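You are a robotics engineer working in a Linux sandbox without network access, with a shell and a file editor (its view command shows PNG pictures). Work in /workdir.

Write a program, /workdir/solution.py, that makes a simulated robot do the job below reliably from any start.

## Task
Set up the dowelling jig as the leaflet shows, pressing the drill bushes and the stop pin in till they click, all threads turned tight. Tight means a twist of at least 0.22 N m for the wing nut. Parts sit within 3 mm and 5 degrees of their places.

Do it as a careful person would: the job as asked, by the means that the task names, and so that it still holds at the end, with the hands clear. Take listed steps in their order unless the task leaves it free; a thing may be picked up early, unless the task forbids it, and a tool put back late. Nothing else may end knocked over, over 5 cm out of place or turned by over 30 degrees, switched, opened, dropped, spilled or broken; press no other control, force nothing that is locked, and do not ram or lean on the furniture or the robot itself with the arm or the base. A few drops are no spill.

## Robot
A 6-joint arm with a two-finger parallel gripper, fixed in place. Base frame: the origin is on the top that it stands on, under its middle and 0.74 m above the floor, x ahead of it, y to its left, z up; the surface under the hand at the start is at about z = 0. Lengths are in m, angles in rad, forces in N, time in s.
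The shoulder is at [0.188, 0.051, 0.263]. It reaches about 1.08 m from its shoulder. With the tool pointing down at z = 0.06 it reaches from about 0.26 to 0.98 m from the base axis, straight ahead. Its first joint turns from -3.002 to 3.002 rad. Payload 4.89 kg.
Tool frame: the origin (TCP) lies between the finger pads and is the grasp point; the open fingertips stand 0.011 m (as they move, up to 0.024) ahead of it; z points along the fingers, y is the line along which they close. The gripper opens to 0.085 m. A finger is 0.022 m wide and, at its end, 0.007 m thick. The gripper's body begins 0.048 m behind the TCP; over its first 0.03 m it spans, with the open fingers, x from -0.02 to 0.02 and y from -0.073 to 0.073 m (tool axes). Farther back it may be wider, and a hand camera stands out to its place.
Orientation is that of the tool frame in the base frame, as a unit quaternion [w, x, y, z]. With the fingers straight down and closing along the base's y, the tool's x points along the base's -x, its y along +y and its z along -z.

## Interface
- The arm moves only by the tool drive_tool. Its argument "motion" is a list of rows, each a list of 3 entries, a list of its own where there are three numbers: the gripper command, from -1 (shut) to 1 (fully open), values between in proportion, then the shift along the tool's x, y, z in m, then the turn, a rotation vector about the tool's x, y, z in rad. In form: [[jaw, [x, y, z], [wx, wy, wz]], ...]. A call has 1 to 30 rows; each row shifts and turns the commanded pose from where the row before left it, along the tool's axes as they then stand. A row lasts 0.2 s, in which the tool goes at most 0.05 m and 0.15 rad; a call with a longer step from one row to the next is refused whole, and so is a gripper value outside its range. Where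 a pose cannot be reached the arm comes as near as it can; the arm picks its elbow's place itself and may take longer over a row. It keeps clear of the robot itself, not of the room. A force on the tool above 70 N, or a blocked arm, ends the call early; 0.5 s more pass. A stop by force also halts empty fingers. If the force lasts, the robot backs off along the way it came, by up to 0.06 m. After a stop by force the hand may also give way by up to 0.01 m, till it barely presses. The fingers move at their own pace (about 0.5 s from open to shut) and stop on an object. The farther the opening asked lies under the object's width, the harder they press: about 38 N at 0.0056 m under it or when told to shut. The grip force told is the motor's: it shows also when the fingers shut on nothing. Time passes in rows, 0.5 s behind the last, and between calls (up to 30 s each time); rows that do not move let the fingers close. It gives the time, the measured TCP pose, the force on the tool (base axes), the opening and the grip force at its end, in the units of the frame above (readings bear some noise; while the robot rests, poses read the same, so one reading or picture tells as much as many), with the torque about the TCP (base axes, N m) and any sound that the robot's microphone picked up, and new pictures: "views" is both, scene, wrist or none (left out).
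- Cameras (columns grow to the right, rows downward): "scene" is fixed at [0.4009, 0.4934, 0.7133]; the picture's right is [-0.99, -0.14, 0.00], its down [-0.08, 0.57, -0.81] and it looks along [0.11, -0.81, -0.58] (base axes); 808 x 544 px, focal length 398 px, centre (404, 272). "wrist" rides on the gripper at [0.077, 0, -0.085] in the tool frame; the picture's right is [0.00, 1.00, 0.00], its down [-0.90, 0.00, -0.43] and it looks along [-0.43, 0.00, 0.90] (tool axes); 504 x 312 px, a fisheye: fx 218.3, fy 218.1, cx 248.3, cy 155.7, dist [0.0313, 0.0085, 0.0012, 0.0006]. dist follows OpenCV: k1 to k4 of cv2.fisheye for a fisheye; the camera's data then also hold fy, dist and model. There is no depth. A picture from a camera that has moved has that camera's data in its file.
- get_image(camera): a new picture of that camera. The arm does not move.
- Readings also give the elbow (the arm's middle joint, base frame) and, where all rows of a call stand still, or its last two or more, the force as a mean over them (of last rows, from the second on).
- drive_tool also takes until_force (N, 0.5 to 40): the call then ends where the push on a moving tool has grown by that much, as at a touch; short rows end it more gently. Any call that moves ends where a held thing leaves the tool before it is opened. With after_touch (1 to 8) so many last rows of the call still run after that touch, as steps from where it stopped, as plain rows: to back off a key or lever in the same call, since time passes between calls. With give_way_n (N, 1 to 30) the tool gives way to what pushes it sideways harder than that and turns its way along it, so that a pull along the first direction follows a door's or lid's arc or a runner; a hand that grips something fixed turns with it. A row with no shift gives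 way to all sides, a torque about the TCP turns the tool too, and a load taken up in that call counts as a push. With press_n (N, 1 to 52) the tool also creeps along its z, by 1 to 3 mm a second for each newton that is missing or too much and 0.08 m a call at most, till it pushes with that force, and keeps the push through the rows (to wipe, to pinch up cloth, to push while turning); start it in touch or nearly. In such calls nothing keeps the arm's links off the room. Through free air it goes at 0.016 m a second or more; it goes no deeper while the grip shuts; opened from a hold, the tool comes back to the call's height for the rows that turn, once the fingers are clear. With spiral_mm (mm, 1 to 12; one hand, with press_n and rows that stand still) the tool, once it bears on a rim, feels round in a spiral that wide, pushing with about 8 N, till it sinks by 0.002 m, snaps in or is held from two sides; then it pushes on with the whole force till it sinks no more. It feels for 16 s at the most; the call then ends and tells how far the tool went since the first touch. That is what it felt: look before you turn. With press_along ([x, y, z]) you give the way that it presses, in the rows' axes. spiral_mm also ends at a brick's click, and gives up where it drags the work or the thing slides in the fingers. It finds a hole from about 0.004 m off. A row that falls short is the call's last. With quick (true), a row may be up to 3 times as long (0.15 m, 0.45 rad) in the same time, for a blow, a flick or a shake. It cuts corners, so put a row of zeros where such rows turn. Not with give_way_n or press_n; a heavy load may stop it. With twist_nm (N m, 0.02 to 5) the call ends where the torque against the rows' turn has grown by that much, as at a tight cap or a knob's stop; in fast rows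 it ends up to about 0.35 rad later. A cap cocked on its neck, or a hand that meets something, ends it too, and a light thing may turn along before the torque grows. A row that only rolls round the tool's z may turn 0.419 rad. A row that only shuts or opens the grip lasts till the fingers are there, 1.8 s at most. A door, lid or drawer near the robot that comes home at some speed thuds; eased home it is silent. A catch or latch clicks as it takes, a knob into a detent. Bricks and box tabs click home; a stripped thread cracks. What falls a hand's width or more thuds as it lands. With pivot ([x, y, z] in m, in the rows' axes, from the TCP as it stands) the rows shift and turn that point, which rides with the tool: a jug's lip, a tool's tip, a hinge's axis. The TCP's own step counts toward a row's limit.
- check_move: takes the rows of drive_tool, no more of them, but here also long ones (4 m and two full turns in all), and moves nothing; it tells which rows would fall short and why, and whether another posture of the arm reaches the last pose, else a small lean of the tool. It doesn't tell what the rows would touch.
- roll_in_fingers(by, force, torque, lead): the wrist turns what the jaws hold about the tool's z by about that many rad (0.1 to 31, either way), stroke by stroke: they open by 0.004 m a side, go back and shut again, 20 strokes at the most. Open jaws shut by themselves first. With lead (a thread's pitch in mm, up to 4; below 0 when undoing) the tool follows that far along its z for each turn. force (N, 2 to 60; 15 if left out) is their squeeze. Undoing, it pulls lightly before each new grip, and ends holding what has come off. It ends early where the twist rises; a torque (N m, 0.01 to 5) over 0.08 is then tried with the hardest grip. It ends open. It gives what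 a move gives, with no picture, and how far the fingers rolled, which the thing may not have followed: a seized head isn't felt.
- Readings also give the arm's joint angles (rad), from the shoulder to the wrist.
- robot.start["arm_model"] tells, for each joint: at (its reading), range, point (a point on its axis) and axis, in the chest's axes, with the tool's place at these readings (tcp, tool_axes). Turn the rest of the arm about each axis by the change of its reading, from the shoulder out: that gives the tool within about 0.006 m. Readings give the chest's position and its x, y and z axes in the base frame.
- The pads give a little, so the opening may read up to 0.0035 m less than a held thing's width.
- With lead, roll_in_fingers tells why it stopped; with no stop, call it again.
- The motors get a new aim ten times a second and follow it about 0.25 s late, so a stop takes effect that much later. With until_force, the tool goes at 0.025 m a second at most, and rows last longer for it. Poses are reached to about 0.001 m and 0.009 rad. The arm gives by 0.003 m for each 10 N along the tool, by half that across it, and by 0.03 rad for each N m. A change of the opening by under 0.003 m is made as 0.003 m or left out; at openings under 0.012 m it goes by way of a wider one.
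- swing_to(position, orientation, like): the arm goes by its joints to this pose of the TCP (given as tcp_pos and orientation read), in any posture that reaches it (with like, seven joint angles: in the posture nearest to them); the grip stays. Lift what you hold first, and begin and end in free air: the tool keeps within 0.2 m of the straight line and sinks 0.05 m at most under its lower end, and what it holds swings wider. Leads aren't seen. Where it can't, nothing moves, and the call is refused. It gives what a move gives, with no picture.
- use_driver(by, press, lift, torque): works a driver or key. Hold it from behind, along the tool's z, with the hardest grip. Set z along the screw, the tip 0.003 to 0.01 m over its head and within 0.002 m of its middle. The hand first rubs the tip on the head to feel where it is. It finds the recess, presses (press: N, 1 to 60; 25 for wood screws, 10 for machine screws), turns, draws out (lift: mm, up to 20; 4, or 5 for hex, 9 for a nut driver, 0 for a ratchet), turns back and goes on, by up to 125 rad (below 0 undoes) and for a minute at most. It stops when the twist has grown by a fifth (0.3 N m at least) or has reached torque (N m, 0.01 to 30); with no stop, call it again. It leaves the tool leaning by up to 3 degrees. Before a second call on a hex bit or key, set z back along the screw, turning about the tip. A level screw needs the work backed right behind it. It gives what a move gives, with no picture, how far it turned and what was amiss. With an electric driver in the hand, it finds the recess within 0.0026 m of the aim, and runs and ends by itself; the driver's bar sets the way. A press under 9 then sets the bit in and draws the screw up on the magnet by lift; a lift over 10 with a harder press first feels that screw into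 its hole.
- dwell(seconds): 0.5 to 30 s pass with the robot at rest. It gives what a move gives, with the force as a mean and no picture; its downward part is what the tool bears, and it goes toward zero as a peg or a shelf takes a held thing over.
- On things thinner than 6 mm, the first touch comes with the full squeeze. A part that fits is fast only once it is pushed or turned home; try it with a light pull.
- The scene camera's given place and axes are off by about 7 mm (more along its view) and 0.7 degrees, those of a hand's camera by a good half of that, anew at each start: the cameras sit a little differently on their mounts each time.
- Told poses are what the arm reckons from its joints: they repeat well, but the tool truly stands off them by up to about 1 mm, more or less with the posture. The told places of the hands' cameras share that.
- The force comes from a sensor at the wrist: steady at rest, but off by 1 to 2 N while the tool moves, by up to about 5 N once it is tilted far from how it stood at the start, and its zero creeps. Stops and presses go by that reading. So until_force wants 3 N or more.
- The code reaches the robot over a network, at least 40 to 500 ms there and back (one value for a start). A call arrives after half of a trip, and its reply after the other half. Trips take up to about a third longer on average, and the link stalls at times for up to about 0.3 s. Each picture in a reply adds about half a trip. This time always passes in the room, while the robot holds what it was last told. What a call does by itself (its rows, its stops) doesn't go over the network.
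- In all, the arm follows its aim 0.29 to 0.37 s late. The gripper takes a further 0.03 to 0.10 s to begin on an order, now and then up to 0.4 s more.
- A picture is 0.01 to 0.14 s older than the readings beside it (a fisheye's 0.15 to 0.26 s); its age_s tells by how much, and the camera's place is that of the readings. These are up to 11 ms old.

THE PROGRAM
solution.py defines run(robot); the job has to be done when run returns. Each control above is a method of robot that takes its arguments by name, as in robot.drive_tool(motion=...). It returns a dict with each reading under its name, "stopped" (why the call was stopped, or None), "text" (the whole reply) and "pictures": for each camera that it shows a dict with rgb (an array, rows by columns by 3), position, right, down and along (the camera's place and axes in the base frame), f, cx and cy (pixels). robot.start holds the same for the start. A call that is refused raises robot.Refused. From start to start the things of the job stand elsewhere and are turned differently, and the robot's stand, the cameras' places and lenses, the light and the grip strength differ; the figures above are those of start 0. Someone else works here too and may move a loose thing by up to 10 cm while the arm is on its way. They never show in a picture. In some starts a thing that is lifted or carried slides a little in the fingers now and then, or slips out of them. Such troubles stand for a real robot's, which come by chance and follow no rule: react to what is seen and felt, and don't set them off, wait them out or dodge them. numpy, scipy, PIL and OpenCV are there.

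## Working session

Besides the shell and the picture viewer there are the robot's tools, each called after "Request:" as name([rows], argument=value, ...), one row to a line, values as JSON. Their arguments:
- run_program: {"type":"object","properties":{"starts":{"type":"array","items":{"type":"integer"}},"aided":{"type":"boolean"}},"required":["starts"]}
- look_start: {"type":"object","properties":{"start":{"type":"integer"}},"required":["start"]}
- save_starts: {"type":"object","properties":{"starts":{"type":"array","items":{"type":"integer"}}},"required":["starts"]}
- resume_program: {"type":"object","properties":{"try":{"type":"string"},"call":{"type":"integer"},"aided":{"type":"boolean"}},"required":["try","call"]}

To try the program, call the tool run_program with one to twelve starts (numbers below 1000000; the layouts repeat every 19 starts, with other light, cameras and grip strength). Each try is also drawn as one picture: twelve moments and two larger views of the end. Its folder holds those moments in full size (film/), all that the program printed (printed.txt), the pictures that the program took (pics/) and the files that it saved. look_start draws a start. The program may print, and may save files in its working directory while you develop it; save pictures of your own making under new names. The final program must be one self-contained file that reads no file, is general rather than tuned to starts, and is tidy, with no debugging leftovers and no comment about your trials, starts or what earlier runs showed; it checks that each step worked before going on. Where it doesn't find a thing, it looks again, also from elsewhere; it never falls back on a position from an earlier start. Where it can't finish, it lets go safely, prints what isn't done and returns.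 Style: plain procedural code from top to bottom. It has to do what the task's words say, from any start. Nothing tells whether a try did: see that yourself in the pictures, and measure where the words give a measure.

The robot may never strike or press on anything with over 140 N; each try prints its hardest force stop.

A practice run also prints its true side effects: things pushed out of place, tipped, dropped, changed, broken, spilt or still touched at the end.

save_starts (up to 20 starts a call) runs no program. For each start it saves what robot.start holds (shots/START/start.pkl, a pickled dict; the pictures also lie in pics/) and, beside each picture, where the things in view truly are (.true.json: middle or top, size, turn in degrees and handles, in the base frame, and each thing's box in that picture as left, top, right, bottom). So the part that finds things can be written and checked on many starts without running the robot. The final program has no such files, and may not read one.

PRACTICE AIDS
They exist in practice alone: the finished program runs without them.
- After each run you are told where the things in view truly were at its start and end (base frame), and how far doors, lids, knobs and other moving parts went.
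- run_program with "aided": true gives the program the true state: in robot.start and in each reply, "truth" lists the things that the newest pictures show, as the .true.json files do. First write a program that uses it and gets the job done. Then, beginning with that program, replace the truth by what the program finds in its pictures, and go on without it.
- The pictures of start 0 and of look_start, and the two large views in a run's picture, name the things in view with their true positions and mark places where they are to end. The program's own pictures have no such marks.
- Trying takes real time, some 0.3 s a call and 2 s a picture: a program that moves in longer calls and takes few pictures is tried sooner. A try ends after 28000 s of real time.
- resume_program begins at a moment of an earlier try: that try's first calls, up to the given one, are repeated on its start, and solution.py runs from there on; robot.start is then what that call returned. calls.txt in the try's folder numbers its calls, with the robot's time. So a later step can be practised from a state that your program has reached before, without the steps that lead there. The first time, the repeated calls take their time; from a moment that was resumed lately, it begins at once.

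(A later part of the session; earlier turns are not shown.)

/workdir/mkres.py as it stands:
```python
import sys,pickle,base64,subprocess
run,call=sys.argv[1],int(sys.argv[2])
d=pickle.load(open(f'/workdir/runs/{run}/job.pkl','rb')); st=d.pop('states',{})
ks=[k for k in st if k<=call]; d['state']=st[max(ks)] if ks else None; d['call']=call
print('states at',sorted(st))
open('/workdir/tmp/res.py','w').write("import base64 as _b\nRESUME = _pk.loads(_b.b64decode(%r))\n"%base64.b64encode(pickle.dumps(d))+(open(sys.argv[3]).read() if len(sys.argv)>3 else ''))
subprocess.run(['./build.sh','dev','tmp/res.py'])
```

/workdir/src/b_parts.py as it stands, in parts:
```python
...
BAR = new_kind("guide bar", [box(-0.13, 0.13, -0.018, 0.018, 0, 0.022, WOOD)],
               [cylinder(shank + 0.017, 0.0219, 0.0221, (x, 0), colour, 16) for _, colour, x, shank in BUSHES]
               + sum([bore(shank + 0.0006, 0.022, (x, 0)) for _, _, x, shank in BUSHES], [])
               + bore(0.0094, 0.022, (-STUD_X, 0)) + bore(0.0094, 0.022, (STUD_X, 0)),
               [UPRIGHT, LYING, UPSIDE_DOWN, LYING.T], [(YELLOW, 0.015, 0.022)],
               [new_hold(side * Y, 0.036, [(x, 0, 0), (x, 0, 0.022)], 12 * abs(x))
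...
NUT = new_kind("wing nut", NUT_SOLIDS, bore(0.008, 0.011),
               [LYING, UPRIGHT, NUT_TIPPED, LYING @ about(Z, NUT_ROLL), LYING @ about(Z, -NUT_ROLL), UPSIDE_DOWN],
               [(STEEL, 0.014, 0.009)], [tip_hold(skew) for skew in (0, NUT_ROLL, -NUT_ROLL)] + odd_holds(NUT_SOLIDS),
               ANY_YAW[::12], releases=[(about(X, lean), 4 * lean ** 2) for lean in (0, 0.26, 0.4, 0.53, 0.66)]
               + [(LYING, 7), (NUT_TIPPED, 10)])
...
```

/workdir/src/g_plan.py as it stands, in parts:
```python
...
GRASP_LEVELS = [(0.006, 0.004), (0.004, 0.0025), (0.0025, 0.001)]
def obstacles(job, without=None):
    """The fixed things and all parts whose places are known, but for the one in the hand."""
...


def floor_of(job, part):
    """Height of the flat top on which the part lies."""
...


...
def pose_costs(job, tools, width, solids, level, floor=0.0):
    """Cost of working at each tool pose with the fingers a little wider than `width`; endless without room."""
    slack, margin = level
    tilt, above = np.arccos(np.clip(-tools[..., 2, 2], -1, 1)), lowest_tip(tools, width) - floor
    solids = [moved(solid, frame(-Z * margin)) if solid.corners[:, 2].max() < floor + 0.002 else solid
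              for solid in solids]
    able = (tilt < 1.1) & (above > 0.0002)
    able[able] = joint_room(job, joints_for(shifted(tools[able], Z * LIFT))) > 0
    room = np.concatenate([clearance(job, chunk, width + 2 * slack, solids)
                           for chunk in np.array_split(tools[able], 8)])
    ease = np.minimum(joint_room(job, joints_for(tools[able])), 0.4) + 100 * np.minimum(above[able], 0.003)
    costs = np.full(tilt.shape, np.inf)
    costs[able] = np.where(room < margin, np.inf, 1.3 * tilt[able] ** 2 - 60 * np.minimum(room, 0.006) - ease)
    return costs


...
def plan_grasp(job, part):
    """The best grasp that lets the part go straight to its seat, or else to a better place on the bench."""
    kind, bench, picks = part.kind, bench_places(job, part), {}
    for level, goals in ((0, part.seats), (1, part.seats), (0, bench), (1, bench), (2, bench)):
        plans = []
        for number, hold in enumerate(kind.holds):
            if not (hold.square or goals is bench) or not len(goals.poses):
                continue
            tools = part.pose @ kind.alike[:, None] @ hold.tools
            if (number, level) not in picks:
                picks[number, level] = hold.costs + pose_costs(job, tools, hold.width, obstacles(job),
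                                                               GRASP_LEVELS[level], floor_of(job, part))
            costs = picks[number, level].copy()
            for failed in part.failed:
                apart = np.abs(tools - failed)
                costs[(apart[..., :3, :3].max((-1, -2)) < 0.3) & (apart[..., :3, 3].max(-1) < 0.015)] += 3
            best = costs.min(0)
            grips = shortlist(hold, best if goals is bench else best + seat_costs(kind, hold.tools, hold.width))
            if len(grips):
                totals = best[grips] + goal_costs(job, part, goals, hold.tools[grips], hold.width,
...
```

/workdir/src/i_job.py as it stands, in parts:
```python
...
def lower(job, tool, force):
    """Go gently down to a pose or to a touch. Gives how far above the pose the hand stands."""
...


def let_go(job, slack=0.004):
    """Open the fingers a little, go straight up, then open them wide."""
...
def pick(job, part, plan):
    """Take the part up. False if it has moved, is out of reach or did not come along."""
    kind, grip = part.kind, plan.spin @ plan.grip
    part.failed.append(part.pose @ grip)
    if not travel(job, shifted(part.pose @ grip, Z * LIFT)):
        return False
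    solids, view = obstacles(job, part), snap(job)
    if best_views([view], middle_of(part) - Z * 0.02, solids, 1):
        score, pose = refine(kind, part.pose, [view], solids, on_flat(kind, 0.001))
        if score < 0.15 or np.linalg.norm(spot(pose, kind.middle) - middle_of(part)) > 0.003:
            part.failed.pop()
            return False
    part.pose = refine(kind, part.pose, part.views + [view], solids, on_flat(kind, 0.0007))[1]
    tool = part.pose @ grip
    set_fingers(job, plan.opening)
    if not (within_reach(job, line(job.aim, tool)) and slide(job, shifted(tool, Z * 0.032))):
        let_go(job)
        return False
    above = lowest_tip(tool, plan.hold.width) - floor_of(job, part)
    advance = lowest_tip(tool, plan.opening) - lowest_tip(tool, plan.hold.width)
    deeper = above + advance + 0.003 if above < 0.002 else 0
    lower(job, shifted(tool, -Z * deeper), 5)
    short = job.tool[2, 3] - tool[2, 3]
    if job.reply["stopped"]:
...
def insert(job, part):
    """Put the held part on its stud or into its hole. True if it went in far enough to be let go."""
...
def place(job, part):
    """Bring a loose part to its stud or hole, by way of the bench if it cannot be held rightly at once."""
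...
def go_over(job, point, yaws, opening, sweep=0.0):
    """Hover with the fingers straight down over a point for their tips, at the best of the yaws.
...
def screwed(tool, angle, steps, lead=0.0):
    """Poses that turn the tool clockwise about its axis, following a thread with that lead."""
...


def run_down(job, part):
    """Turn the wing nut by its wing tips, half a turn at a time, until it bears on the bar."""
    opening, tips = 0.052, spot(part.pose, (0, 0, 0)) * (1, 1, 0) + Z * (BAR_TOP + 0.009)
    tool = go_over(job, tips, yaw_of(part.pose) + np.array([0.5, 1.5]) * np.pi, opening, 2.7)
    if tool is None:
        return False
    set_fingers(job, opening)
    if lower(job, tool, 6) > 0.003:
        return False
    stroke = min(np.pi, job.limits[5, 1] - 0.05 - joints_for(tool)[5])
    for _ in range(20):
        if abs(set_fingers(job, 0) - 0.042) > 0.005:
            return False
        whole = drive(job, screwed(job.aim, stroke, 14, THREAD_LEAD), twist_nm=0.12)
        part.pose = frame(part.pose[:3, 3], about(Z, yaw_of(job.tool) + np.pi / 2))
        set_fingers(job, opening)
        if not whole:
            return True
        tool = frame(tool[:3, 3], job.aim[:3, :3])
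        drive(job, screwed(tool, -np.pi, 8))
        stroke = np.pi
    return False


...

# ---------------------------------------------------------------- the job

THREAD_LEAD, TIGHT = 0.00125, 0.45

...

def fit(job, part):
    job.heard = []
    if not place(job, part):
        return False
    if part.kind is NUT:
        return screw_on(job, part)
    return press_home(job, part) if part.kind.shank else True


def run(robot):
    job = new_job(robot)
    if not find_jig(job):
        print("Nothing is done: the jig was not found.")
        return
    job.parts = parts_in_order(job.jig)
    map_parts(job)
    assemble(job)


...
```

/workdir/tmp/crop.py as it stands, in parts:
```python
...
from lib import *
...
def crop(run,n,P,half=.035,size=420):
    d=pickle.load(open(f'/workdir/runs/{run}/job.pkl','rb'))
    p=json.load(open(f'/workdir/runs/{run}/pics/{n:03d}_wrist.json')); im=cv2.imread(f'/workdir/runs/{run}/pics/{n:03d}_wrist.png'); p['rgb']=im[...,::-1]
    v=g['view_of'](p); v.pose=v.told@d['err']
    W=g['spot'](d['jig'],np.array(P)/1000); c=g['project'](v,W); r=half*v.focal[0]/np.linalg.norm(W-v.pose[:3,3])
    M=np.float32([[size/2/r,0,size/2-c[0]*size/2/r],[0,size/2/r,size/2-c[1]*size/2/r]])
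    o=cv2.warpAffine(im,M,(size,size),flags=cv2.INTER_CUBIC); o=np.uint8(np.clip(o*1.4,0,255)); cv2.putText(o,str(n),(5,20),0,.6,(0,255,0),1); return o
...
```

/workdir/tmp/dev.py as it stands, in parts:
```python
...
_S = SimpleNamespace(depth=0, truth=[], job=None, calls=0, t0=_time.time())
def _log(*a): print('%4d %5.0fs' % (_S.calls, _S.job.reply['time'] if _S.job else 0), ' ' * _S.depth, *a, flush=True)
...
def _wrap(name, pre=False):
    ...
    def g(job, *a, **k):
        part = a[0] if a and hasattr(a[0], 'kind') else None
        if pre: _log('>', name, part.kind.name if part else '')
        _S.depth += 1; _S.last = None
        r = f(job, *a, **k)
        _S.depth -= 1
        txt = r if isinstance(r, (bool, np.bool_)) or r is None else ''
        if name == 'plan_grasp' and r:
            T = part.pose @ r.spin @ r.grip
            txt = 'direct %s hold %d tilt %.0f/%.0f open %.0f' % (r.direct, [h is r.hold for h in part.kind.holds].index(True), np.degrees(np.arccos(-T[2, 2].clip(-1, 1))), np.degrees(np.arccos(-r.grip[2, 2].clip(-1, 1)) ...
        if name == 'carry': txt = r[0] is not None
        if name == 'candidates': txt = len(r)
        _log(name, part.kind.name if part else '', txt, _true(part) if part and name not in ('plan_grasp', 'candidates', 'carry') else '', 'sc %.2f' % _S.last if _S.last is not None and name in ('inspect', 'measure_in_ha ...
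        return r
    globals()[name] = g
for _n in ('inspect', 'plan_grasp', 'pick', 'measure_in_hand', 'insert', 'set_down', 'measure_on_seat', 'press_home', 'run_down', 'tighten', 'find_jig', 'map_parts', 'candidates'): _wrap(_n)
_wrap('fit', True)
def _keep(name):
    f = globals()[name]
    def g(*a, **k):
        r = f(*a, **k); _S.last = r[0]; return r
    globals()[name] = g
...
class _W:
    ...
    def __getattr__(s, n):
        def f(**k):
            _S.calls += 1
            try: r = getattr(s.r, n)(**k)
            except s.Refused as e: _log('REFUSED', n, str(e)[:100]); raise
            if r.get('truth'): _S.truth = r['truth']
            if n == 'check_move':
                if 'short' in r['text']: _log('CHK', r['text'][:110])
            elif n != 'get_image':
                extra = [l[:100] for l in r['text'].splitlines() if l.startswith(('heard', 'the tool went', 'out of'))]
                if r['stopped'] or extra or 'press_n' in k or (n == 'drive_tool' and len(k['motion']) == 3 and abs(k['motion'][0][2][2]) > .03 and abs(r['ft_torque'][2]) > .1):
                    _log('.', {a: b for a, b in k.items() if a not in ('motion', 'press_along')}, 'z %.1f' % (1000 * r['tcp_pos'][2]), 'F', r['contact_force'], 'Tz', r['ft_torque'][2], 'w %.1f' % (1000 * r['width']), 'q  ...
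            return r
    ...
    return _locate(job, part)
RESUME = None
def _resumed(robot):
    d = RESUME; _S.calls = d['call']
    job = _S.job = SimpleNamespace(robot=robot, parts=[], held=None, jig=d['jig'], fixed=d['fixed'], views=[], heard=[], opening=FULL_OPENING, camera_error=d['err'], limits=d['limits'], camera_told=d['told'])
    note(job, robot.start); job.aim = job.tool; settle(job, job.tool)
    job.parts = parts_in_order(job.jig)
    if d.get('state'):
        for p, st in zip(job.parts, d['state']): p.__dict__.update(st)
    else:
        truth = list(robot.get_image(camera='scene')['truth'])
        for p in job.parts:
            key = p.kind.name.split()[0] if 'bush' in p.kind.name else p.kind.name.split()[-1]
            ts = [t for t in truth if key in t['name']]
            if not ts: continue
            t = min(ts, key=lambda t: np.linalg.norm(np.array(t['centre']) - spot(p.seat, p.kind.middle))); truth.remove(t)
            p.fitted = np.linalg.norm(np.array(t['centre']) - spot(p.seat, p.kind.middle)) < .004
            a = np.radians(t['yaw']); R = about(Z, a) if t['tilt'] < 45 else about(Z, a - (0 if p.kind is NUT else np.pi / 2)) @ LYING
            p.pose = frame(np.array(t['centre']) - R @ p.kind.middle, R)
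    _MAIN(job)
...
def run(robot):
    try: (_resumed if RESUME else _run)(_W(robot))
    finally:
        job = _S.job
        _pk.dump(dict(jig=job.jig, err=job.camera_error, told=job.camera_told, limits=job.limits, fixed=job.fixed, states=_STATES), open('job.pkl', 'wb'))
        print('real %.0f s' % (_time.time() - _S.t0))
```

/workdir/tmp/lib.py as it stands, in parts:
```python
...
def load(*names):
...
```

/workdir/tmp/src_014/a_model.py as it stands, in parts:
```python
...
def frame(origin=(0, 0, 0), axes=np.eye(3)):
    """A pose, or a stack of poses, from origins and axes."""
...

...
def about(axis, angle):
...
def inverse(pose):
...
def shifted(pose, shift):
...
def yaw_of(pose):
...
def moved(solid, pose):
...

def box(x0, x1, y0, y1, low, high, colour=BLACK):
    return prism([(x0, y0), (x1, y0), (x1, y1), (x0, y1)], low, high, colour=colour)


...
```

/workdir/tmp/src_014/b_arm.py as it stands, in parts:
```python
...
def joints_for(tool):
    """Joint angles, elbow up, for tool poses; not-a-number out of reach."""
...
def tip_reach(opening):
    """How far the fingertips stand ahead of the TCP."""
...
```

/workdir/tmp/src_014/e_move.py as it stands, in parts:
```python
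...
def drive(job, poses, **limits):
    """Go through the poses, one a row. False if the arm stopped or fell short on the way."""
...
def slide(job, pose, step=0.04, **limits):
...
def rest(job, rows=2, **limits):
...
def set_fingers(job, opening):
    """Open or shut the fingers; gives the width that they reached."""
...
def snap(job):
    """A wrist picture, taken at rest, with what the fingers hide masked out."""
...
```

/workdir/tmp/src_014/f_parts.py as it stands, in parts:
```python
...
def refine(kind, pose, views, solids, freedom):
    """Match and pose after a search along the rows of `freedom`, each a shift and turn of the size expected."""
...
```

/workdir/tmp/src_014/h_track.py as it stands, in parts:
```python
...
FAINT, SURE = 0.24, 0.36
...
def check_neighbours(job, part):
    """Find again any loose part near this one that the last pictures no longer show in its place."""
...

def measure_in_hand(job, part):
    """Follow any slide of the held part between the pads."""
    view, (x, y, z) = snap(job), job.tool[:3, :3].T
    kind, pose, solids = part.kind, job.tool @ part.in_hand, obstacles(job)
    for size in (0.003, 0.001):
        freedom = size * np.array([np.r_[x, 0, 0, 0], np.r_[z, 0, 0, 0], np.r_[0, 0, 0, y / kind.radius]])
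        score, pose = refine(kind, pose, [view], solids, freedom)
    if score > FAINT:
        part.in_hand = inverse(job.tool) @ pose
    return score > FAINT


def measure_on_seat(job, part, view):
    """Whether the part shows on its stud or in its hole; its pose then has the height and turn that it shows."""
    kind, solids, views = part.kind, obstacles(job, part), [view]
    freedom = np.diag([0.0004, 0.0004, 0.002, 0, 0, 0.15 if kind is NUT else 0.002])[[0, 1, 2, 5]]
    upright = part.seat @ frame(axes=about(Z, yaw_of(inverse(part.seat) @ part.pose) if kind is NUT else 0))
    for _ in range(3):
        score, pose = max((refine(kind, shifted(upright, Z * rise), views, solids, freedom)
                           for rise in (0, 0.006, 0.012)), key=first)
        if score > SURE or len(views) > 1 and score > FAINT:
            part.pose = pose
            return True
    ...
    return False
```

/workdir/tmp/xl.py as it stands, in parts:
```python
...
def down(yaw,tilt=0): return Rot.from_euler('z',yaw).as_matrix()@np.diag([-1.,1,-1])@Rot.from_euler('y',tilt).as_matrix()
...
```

```bash
cd /workdir; python3 - <<'E'
p='/workdir/src/a_model.py'; s=open(p).read()
s=s.replace('''def box(x0''','''def shrunk(solid, by):
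    return SimpleNamespace(**{**vars(solid), "offsets": solid.offsets - by})


def box(x0''')
open(p,'w').write(s)
p='/workdir/src/g_plan.py'; s=open(p).read()
s=s.replace('''    solids = [moved(solid, frame(-Z * margin)) if solid.corners[:, 2].max() < floor + 0.002 else solid
              for solid in solids]
''','''    solids = [shrunk(solid, margin) if solid.corners[:, 2].max() < floor + 0.002 else solid for solid in solids]
''')
s=s.replace('''    for level, goals in ((0, part.seats), (1, part.seats), (0, bench), (1, bench), (2, bench)):
''','''    solids = obstacles(job, part) + [shrunk(moved(solid, part.pose), 0.001) for solid in kind.solids]
    for level, goals in ((0, part.seats), (1, part.seats), (0, bench), (1, bench), (2, bench)):
''')
s=s.replace('''pose_costs(job, tools, hold.width, obstacles(job),
                                                               GRASP_LEVELS[level], floor_of(job, part))''','''pose_costs(job, tools, hold.width, solids, GRASP_LEVELS[level],
                                                               floor_of(job, part))''')
open(p,'w').write(s)
E
python3 tmp/t_plan.py nut 0 4 1
cat > tmp/x1.py <<'E'
def _MAIN(job):
    part = [p for p in job.parts if not p.fitted and p.kind is NUT][0]
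    _log('RESULT', place(job, part))
E
python3 mkres.py 014_start4 360 tmp/x1.py
```

```text
0 win STAGE(53->15) 23/68 s3 a1.3|win 0/0 s0 a6.3|win STAGE(23->90) 11/112 s0 a0.2|win STAGE(62->30) h2 0/90 s0 a1.0|win STAGE(62->30) h1 0/90 s0 a1.0|win STAGE(4->123) 53/127 s1 a1.1|
  |win 45/45 s2 a0.9|win 0/0 s0 a6.3|win STAGE(60->30) 33/90 s6 a0.2|win STAGE(62->30) h2 0/90 s0 a1.0|win STAGE(62->30) h1 0/90 s0 a1.0|win STAGE(4->123) 53/127 s1 a1.1|
   9
4 win STAGE(60->15) 15/75 s2 a3.1|win 0/0 s0 a7.3|win STAGE(23->90) 11/112 s0 a0.2|win STAGE(62->30) h2 0/90 s0 a1.0|win STAGE(62->30) h1 0/90 s0 a1.0|win STAGE(4->123) 53/127 s1 a1.1|
  |win 45/45 s2 a0.9|win 0/0 s0 a5.3|win STAGE(60->30) 33/90 s6 a0.2|win STAGE(62->30) h2 0/90 s0 a1.0|win STAGE(62->30) h1 0/90 s0 a1.0|win STAGE(4->123) 53/127 s1 a1.1|
   10
1 win 45/45 s2 a0.9|win 30/30 s0 a3.9|win STAGE(45->23) 56/68 s8 a0.8|win STAGE(45->90) h6 24/90 s11 a2.4|win STAGE(0->90) h6 21/90 s11 a1.4|win STAGE(4->123) 53/127 s1 a1.1|
  |win STAGE(60->15) 15/75 s2 a3.1|win 0/0 s0 a5.3|win STAGE(23->90) 11/112 s0 a0.2|win STAGE(62->30) h2 0/90 s0 a1.0|win STAGE(62->30) h1 0/90 s0 a1.0|win NONE|
   8
1565 solution.py
states at []
```

Request:
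resume_program(try="014_start4", call=360, aided=true)

```text
start 4: the program ran to its end; ended at 706 s after 75 calls; force stops 0; side effects: none; picture: runs/015_start4/film.png
truly, at the start (base frame, m): jig riser middle [0.78, -0.33, 0.012], turned 32.0 degrees; jig riser middle [0.947, -0.365, 0.012], turned 61.0 degrees; guide bar middle [0.528, -0.169, 0.011], turned 0.0 degrees; red drill bush middle [0.362, -0.381, 0.012], turned 10.0 degrees; yellow drill bush middle [0.382, -0.025, 0.013], turned -160.0 degrees; blue drill bush middle [0.498, -0.042, 0.016], turned 159.0 degrees; stop pin middle [0.207, -0.255, 0.009], turned 76.0 degrees; wing nut middle [0.87, -0.157, 0.009], turned 48.0 degrees; wing nut middle [0.581, -0.054, 0.009], turned 142.0 degrees
truly, at the end (base frame, m): jig riser middle [0.44, -0.301, 0.03], turned 30.0 degrees; guide bar middle [0.549, -0.302, 0.053], turned 180.0 degrees; red drill bush middle [0.362, -0.381, 0.012], turned 10.0 degrees; yellow drill bush middle [0.382, -0.025, 0.013], turned -160.0 degrees; blue drill bush middle [0.498, -0.042, 0.016], turned 159.0 degrees; stop pin middle [0.207, -0.255, 0.009], turned 76.0 degrees; wing nut middle [0.44, -0.302, 0.082], turned -75.0 degrees; wing nut middle [0.66, -0.302, 0.075], turned -7.0 degrees; jig leaflet middle [0.439, -0.548, 0.133], turned -174.0 degrees
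 372   609s  inspect wing nut True J[ -88.7 -197.8    9. ] tilt 90 | err [-0.4  0.2 -0. ] true tilt 90 dyaw -1.7 sc 0.56
 372   609s  plan_grasp wing nut direct False hold 2 tilt 0/90 open 12  
 382   626s   . {'until_force': 5} z 20.5 F [0.1, 0.3, 1.1] Tz 0.0 w 52.5 q -2.96 stopped in row 20: the force on the tool changed by as much as was asked
 385   635s  pick wing nut True J[ -88.4 -198.1   68.4] tilt 90 | err [0.3 0.5 0.4] true tilt 90 dyaw -1.7 sc 0.57
 392   645s   . {'until_force': 4} z 27.7 F [0.3, -0.9, 4.1] Tz -0.07 w 41.7 q -0.59 stopped in row 12: the force on the tool changed by as much as was asked
 395   653s  set_down wing nut None J[ -59.7 -230.3   13.6] tilt 30 | err [-4.5 -7.4  2.6] true tilt 0 dyaw 1.2 
 405   662s  inspect wing nut True J[ -64.1 -237.6   11. ] tilt 0 | err [-0.1 -0.1  0. ] true tilt 0 dyaw -0.4 sc 0.53
 405   662s  plan_grasp wing nut direct True hold 0 tilt 0/0 open 12  
 416   682s  pick wing nut True J[ -63.9 -237.4   70.8] tilt 0 | err [-0.2 -0.3 -0.2] true tilt 0 dyaw -0.4 sc 0.53
 422   687s   measure_in_hand wing nut True J[110.9  24.2 103.6] tilt 4 | err [-1.6 -0.2 -1.4] true tilt 0 dyaw 0.3 sc 0.33
 424   688s   . {'until_force': 5} z 106.1 F [-0.3, -0.6, 0.9] Tz -0.02 w 42.0 q 1.97 stopped in row 7: the force on the tool changed by as much as was asked
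 425   690s   . {'press_n': 8, 'spiral_mm': 4} z 100.5 F [1.9, 0.9, 1.4] Tz 0.01 w 42.0 q 1.96 stopped in row 6: it sank and bears again, or is held from two sides the tool went since the first touch: [-0.0009, 0.0, -0.0013]
 425   695s  insert wing nut True J[110.8  23.4  81.2] tilt 1 | err [-1.5 -0.5 -0.8] true tilt 0 dyaw 0.2 
 435   706s  measure_on_seat wing nut True J[110.1  23.6  81.4] tilt 0 | err [-0.8 -0.7 -0.6] true tilt 0 dyaw 0.6 sc 0.41
 435   706s  RESULT True
real 528 s
```

```bash
cd /workdir; ls runs/015_start4/pics/*.png | awk -F/ '{print $4}' | sed 's/_wrist.png//' | tail -12 | tr '\n' ' '; echo; ls runs/014_start0/pics/*.png | awk -F/ '{print $4}' | sed 's/_wrist.png//' | tr '\n' ' '; python3 tmp/crop.py 014_start4 243@-110,24,104 252,257@-110,24,82 320,325@-110,24,75 378@-110,24,75
```

```text
407_scene.png 412 417 423 446 451 457 469 478 483 
000_scene.png 000 001_scene.png 007 014 020 026 032 038 044 050 056 062 067 073 079 085 091 098 103 111 127 135 140 146 152 167 175 180 186 192 207 215 221 227 232 254 259 264 278 284 289 294 299 305 310 315 321 326 340 345 350 356 361 366 371 377 389 397 402 462 467 509 514 519 525 530 535 540 545 550 555 561 566 571 576 581 586 591 597 602 607 612 617 622 627 632 
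```

View /workdir/tmp/a.png

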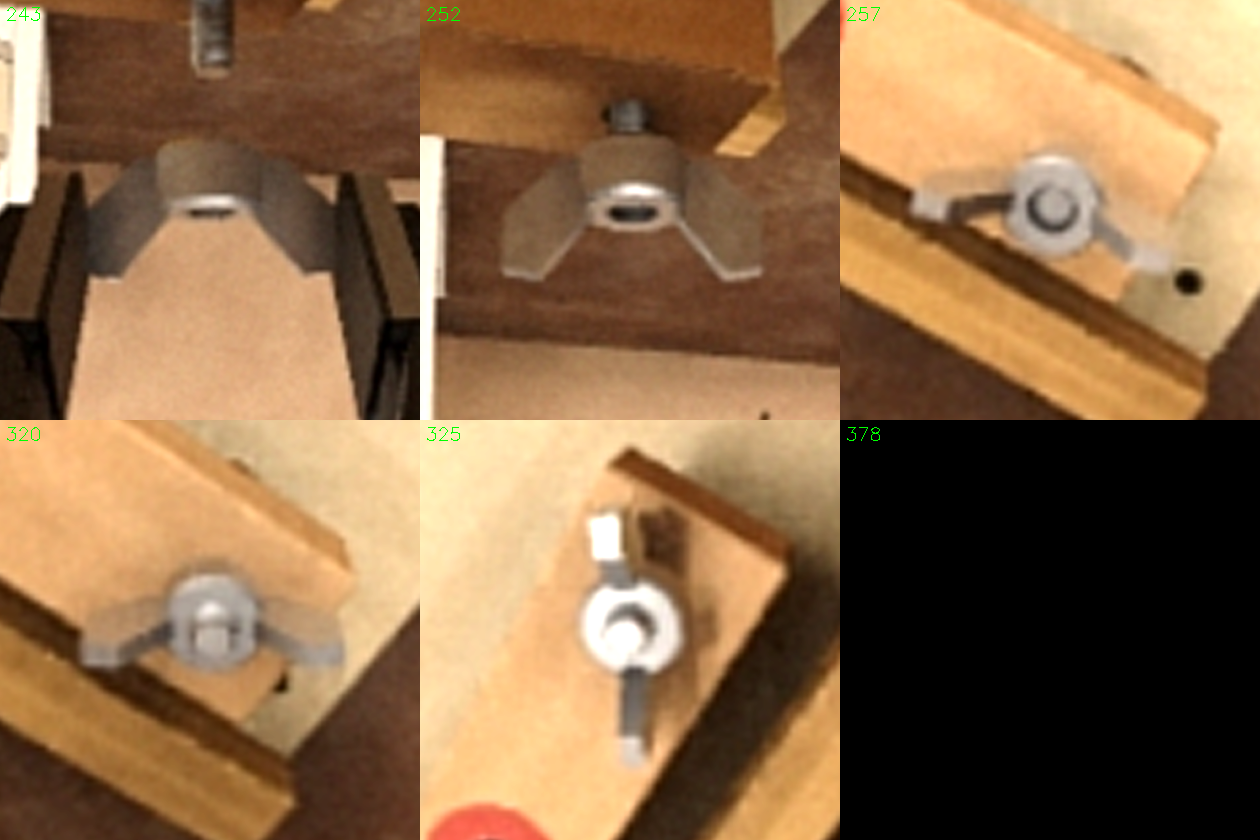

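```bash
cd /workdir; python3 - <<'E'
p='/workdir/src/h_track.py'; s=open(p).read()
a=s.index('def measure_in_hand'); b=s.index('def measure_on_seat')
s=s[:a]+'''def measure_in_hand(job, part):
    """Follow any slide of the held part between the pads, where the picture clearly speaks for one."""
    view, (x, y, z) = snap(job), job.tool[:3, :3].T
    kind, pose, solids = part.kind, job.tool @ part.in_hand, obstacles(job)
    freedom = np.array([np.r_[x, 0, 0, 0], np.r_[z, 0, 0, 0], np.r_[0, 0, 0, y / kind.radius]])
    unmoved = refine(kind, pose, [view], solids, 0.0003 * freedom)[0]
    for size in (0.003, 0.001):
        score, pose = refine(kind, pose, [view], solids, size * freedom)
    if score > max(SURE, unmoved + 0.1):
        part.in_hand = inverse(job.tool) @ pose


def on_seat(part):
    """Whether the part's known pose is on its stud or in its hole."""
    off = inverse(part.seat) @ part.pose @ part.kind.alike
    near = (np.hypot(off[:, 0, 3], off[:, 1, 3]) < 0.004) & (off[:, 2, 3] < 0.012) & (off[:, 2, 2] > 0.98)
    return bool((near & (off[:, 0, 0] > 0.99)).any() if part.kind is BAR else near.any())


'''+s[b:]
open(p,'w').write(s)
p='/workdir/src/i_job.py'; s=open(p).read()
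s=s.replace('''            return False
        check_neighbours(job, part)
        plan = plan_grasp(job, part)
        if plan and pick(job, part, plan):
            if plan.direct and insert(job, part):
                let_go(job)
                if measure_on_seat(job, part, snap(job)):
                    return True
''','''            return False
        if on_seat(part):
            return True
        check_neighbours(job, part)
        plan = plan_grasp(job, part)
        if plan and pick(job, part, plan):
            if plan.direct and insert(job, part):
                let_go(job)
                if part.kind is NUT or measure_on_seat(job, part):
                    return True
''')
a=s.index('def run_down'); b=s.index('# ---------------------------------------------------------------- the job')
s=s[:a]+'''def over_stud(part, height):
    return part.seat[:3, 3] + Z * height


def run_down(job, part):
    """Turn the wing nut by its wing tips, half a turn at a time, until it bears on the bar."""
    opening = 0.052
    tool = go_over(job, over_stud(part, 0.009), yaw_of(part.pose) + np.array([0.5, 1.5]) * np.pi, opening, 2.7)
    if tool is None:
        return False
    set_fingers(job, opening)
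    if lower(job, tool, 6) > 0.003:
        return False
    stroke = min(np.pi, job.limits[5, 1] - 0.05 - joints_for(tool)[5])
    for _ in range(20):
        if abs(set_fingers(job, 0) - 0.042) > 0.004:
            return False
        whole = drive(job, screwed(job.aim, stroke, 14, THREAD_LEAD), twist_nm=0.12)
        part.pose = frame(part.seat[:3, 3], about(Z, yaw_of(job.tool) + np.pi / 2))
        set_fingers(job, opening)
        if not whole:
            return True
        tool = frame(tool[:3, 3], job.aim[:3, :3])
        drive(job, screwed(tool, -np.pi, 8))
        stroke = np.pi
    return False


def bears_on_bar(job, part):
    """Feel for the tops of the wings, from the grip on their tips, to tell whether the nut is right down."""
    opening = 0.032
    tool = frame(over_stud(part, NUT.height + tip_reach(opening)), job.aim[:3, :3])
    slide(job, shifted(tool, Z * 0.012), 0.01)
    set_fingers(job, opening)
    return abs(lower(job, shifted(tool, -Z * 0.004), 4) - 0.004) < 0.002


def tighten(job, part):
    """Turn the nut tight with the half-open fingers as a fork on its wings."""
    opening, lag = 0.024, 0.73
    tool = go_over(job, over_stud(part, 0.004), yaw_of(part.pose) + np.array([0, np.pi]), opening, 2.2)
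    if tool is None:
        return False
    set_fingers(job, opening)
    if lower(job, tool, 6) > 0.003:
        return False
    rest(job, 3)
    idle, twists = job.reply["ft_torque"][2], [0]
    drive(job, screwed(job.aim, lag - 0.25, 4), twist_nm=0.2)
    while len(twists) < 70 and np.sum(np.array(twists) > TIGHT) < 2:
        drive(job, list(screwed(job.aim, 0.025 if max(twists) > 0.15 else 0.04, 1)) * 3)
        twists.append(job.reply["ft_torque"][2] - idle)
    part.pose = frame(part.seat[:3, 3], about(Z, yaw_of(job.tool) + lag))
    drive(job, screwed(job.tool, -0.15, 1))
    return np.sum(np.array(twists) > TIGHT) >= 2


def screw_on(job, part):
    """Run a wing nut down its stud and turn it tight."""
    for _ in range(3):
        done = run_down(job, part) and bears_on_bar(job, part)
        let_go(job)
        if done:
            done = tighten(job, part)
            let_go(job)
        if done or not measure_on_seat(job, part):
            return done
    return False


'''+s[b:]
s=s.replace("THREAD_LEAD, TIGHT = 0.00125, 0.45","THREAD_LEAD, TIGHT = 0.00125, 0.36")
a=s.index('def fit('); b=s.index('def run(robot)')
s=s[:a]+'''def fit(job, part):
    """Put the part in its place and make it fast."""
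    job.heard = []
    fasten = screw_on if part.kind is NUT else press_home if part.kind.shank else None
    for _ in range(3):
        if not place(job, part):
            return False
        if fasten is None or fasten(job, part):
            return True
    return False


'''+s[b:]
open(p,'w').write(s)
p='/workdir/src/h_track.py'; s=open(p).read()
s=s.replace("def measure_on_seat(job, part, view):","def measure_on_seat(job, part):").replace("obstacles(job, part), [view]\n","obstacles(job, part), [snap(job)]\n")
open(p,'w').write(s)
p='/workdir/tmp/dev.py'; s=open(p).read()
s=s.replace("'run_down', ","'run_down', 'bears_on_bar', ")
s=s.replace("abs(k['motion'][0][2][2]) > .03","abs(k['motion'][0][2][2]) > .02")
s=s.replace("RESUME = None","RESUME = {}").replace("d = RESUME; _S.calls","d = RESUME[min(RESUME, key=lambda t: abs(t - robot.start['time']))]; _S.calls").replace("(_resumed if RESUME else _run)","(_resumed if robot.start['time'] > 0 else _run)")
s=s.replace("""        job = _S.job
        _pk""","""        job = _S.job
        _pk""")
s=s.replace('''def _keep(name):
    f = globals()[name]
    def g(*a, **k):
        r = f(*a, **k); _S.last = r[0]; return r''','''def _keep(name):
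    f = globals()[name]
    def g(*a, **k):
        r = f(*a, **k); _S.last = r[0]; _S.scores = getattr(_S, 'scores', [])[-2:] + [round(float(r[0]), 2)]; return r''')
s=s.replace("'sc %.2f' % _S.last if","'sc %s' % (_S.scores if name == 'measure_in_hand' else round(_S.last, 2)) if")
open(p,'w').write(s)
E
cat > mkres.py <<'E'
import sys,pickle,base64,subprocess
R={}; extra=''
for a in sys.argv[1:]:
    if a.endswith('.py'): extra=open(a).read(); continue
    run,call=a.split('@'); call=int(call)
    d=pickle.load(open(f'/workdir/runs/{run}/job.pkl','rb')); st=d.pop('states',{})
    ks=[k for k in st if k<=call]; d['state']=st[max(ks)] if ks else None; d['call']=call
    t=[float(l.split()[1]) for l in open(f'/workdir/runs/{run}/calls.txt') if l.split()[0]==str(call)][0]
    R[t]=d; print(run,t,'states at',sorted(st))
open('/workdir/tmp/res.py','w').write("import base64 as _b\nRESUME = _pk.loads(_b.b64decode(%r))\n"%base64.b64encode(pickle.dumps(R))+extra)
subprocess.run(['./build.sh','dev','tmp/res.py'])
E
tail -3 runs/015_start4/calls.txt; python3 mkres.py 014_start0@493 014_start4@360
```

```text
433 704.9 s swing_to
434 705.9 s drive_tool
435 706.0 s get_image
1587 solution.py
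014_start0 716.6 states at []
014_start4 596.0 states at []
```

Request:
resume_program(try="014_start4", call=360, aided=true)

```text
start 4: the program ran to its end; ended at 1280 s after 422 calls; force stops 0; side effects: none; picture: runs/016_start4/film.png
truly, at the start (base frame, m): jig riser middle [0.78, -0.33, 0.012], turned 32.0 degrees; jig riser middle [0.947, -0.365, 0.012], turned 61.0 degrees; guide bar middle [0.528, -0.169, 0.011], turned 0.0 degrees; red drill bush middle [0.362, -0.381, 0.012], turned 10.0 degrees; yellow drill bush middle [0.382, -0.025, 0.013], turned -160.0 degrees; blue drill bush middle [0.498, -0.042, 0.016], turned 159.0 degrees; stop pin middle [0.207, -0.255, 0.009], turned 76.0 degrees; wing nut middle [0.87, -0.157, 0.009], turned 48.0 degrees; wing nut middle [0.581, -0.054, 0.009], turned 142.0 degrees
truly, at the end (base frame, m): jig riser middle [0.66, -0.303, 0.03], turned 40.0 degrees; jig riser middle [0.44, -0.301, 0.03], turned 30.0 degrees; guide bar middle [0.549, -0.302, 0.053], turned 180.0 degrees; red drill bush middle [0.597, -0.302, 0.06], turned 169.0 degrees; yellow drill bush middle [0.549, -0.302, 0.06], turned 120.0 degrees; blue drill bush middle [0.501, -0.302, 0.06], turned 133.0 degrees; stop pin middle [0.61, -0.245, 0.023], turned 106.0 degrees; wing nut middle [0.44, -0.302, 0.075], turned -58.0 degrees; wing nut middle [0.66, -0.302, 0.075], turned -7.0 degrees; jig leaflet middle [0.439, -0.548, 0.133], turned -174.0 degrees
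force': 4} z 26.6 F [-0.3, -0.4, 1.4] Tz 0.05 w 18.0 q -2.24 stopped in row 12: the force on the tool changed by as much as was asked
 720  1194s   set_down stop pin None J[ -29.9 -230.2    8.8] tilt 90 | err [-1.3  0.5 -0.2] true tilt 90 
 730  1204s   inspect stop pin True J[ -30.3 -229.5    9. ] tilt 90 | err [-0.9 -0.3  0. ] true tilt 90 sc 0.43
 730  1204s   plan_grasp stop pin direct True hold 0 tilt 30/60 open 12  
 739  1214s    . {'until_force': 5} z 25.3 F [-0.2, 0.6, 0.8] Tz 0.04 w 30.3 q -2.24 stopped in row 19: the force on the tool changed by as much as was asked
 742  1222s   pick stop pin True J[ -30.3 -229.2   69.1] tilt 90 | err [ 0.1 -0.6  0.1] true tilt 90 sc 0.44
 748  1229s    measure_in_hand stop pin None J[-60.  -33.   53.6] tilt 0 | err [-0.8  0.3  0.6] true tilt 1 sc [0.25, 0.28, 0.26]
 750  1230s    . {'until_force': 5} z 54.2 F [1.6, -1.1, 1.4] Tz -0.12 w 18.0 q -2.51 stopped in row 6: the force on the tool changed by as much as was asked
 751  1232s    . {'press_n': 8, 'spiral_mm': 4} z 46.4 F [1.4, -1.9, 2.5] Tz -0.08 w 18.0 q -2.52 stopped in row 6: it sank and bears again, or is held from two sides the tool went since the first touch: [0.0002, 0.0012, -0.0075]
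 758  1240s    measure_in_hand stop pin None J[-60.1 -33.6  53. ] tilt 0 | err [-0.6 -0.1  1. ] true tilt 0 sc [0.23, 0.3, 0.3]
 760  1241s    . {'until_force': 5} z 54.2 F [0.9, -1.3, 0.7] Tz -0.01 w 18.0 q -2.52 stopped in row 6: the force on the tool changed by as much as was asked
 761  1243s    . {'press_n': 8, 'spiral_mm': 4} z 46.6 F [2.0, -2.3, 1.6] Tz -0.02 w 18.0 q -2.52 stopped in row 6: it sank and bears again, or is held from two sides the tool went since the first touch: [0.0002, 0.0005, -0.0071]
 761  1246s   insert stop pin True J[-60.1 -34.   29.4] tilt 1 | err [-0.7  0.3  1.4] true tilt 1 
 771  1256s   measure_on_seat stop pin True J[-59.8 -35.6  26.8] tilt 0 | err [-0.9  1.9 -1.2] true tilt 1 sc 0.3
 777  1267s    . {'until_force': 5} z 71.1 F [0.8, -0.1, 2.1] Tz 0.04 w 0.0 q 0.40 stopped in row 21: the force on the tool changed by as much as was asked
 778  1272s    . {'press_n': 15} z 70.3 F [-1.8, 2.0, 14.5] Tz 0.04 w 0.0 q 0.40 
 779  1274s    . {'press_n': 28} z 65.6 F [-7.0, 5.9, 27.9] Tz 0.03 w 0.0 q 0.40  heard: snap
 781  1278s   press_home stop pin True J[-59.8 -35.6  26.8] tilt 0 | err [-0.9  1.9  3.8] true tilt 0 
 781  1278s  fit stop pin True J[-59.8 -35.6  26.8] tilt 0 | err [-0.9  1.9  3.8] true tilt 0 
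The jig is set up.
real 758 s
```

Request:
resume_program(try="014_start0", call=493, aided=true)

```text
start 0: the program ran to its end; ended at 1441 s after 453 calls; force stops 0; side effects: none; picture: runs/017_start0/film.png
truly, at the start (base frame, m): jig riser middle [0.739, -0.314, 0.012], turned 135.0 degrees; jig riser middle [0.807, -0.18, 0.012], turned 9.0 degrees; guide bar middle [0.656, 0.046, 0.011], turned -57.0 degrees; red drill bush middle [0.497, -0.006, 0.012], turned 10.0 degrees; yellow drill bush middle [0.427, 0.005, 0.013], turned -18.0 degrees; blue drill bush middle [0.361, -0.118, 0.016], turned 166.0 degrees; stop pin middle [0.474, -0.283, 0.009], turned -37.0 degrees; wing nut middle [0.877, -0.036, 0.009], turned 55.0 degrees; wing nut middle [0.781, -0.12, 0.009], turned -139.0 degrees; jig leaflet middle [0.476, -0.444, 0.133], turned -177.0 degrees
truly, at the end (base frame, m): jig riser middle [0.659, -0.202, 0.03], turned 140.0 degrees; jig riser middle [0.44, -0.201, 0.03], turned -19.0 degrees; guide bar middle [0.549, -0.202, 0.053], turned 180.0 degrees; red drill bush middle [0.597, -0.202, 0.06], turned 134.0 degrees; yellow drill bush middle [0.549, -0.202, 0.06], turned 92.0 degrees; blue drill bush middle [0.501, -0.202, 0.06], turned 170.0 degrees; stop pin middle [0.61, -0.145, 0.023], turned 39.0 degrees; wing nut middle [0.66, -0.202, 0.075], turned 89.0 degrees; wing nut middle [0.44, -0.202, 0.075], turned 149.0 degrees; jig leaflet middle [0.476, -0.444, 0.133], turned -177.0 degrees
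hanged by as much as was asked
 875  1329s    . {'press_n': 8, 'spiral_mm': 4} z 47.3 F [-0.8, 0.9, 0.1] Tz 0.23 w 17.7 q -0.42 stopped in row 6: it sank and bears again, or is held from two sides the tool went since the first touch: [0.0012, -0.0003, -0.0072]
 882  1338s    measure_in_hand stop pin None J[-63.5 -34.6  49.5] tilt 19 | err [ 3.3  1.8 -2.5] true tilt 0 sc [0.15, 0.36, 0.36]
 882  1338s   insert stop pin False J[-63.5 -34.6  49.5] tilt 19 | err [ 3.3  1.8 -2.5] true tilt 0 
 888  1345s    . {'until_force': 4} z 33.1 F [-0.8, -0.3, 1.6] Tz -0.01 w 17.7 q -0.17 stopped in row 11: the force on the tool changed by as much as was asked
 891  1352s   set_down stop pin None J[ -59.1 -230.    13.2] tilt 90 | err [8.3 0.3 4.2] true tilt 90 
 901  1363s   inspect stop pin True J[ -50.  -229.1    9. ] tilt 90 | err [-0.8 -0.7  0. ] true tilt 90 sc 0.44
 901  1363s   plan_grasp stop pin direct True hold 0 tilt 30/60 open 12  
 910  1375s    . {'until_force': 5} z 25.4 F [-0.4, 0.0, 3.3] Tz -0.03 w 30.3 q -0.21 stopped in row 19: the force on the tool changed by as much as was asked
 913  1383s   pick stop pin True J[ -49.3 -229.1   68.5] tilt 90 | err [-1.5 -0.7  0.5] true tilt 90 sc 0.44
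 919  1390s    measure_in_hand stop pin None J[-60.3 -33.3  52.4] tilt 0 | err [ 0.1 -0.4  0.4] true tilt 0 sc [0.21, 0.34, 0.34]
 921  1391s    . {'until_force': 5} z 53.1 F [2.6, 0.2, -1.3] Tz 0.16 w 18.0 q -0.44 stopped in row 6: the force on the tool changed by as much as was asked
 922  1393s    . {'press_n': 8, 'spiral_mm': 4} z 45.5 F [-0.8, -0.5, 0.7] Tz 0.18 w 17.7 q -0.41 stopped in row 6: it sank and bears again, or is held from two sides the tool went since the first touch: [0.0001, -0.0002, -0.0054]
 922  1404s   insert stop pin True J[-60.5 -32.6  28.8] tilt 2 | err [-0.7 -0.1  0.8] true tilt 1 
 934  1417s   measure_on_seat stop pin True J[-57.7 -32.2  24.2] tilt 0 | err [-3.5 -0.6 -3.8] true tilt 1 sc 0.27
 941  1428s    . {'until_force': 5} z 71.1 F [-1.0, 0.1, 1.2] Tz 0.0 w 0.0 q 0.56 stopped in row 21: the force on the tool changed by as much as was asked
 942  1433s    . {'press_n': 15} z 70.8 F [-2.9, 1.6, 15.2] Tz 0.0 w 0.0 q 0.56 
 943  1435s    . {'press_n': 28} z 65.5 F [-2.8, 1.4, 17.9] Tz 0.0 w 0.0 q 0.56  heard: snap
 945  1440s   press_home stop pin True J[-57.7 -32.2  24.2] tilt 0 | err [-3.5 -0.6  1.2] true tilt 0 
 945  1440s  fit stop pin True J[-57.7 -32.2  24.2] tilt 0 | err [-3.5 -0.6  1.2] true tilt 0 
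The jig is set up.
real 1126 s
```

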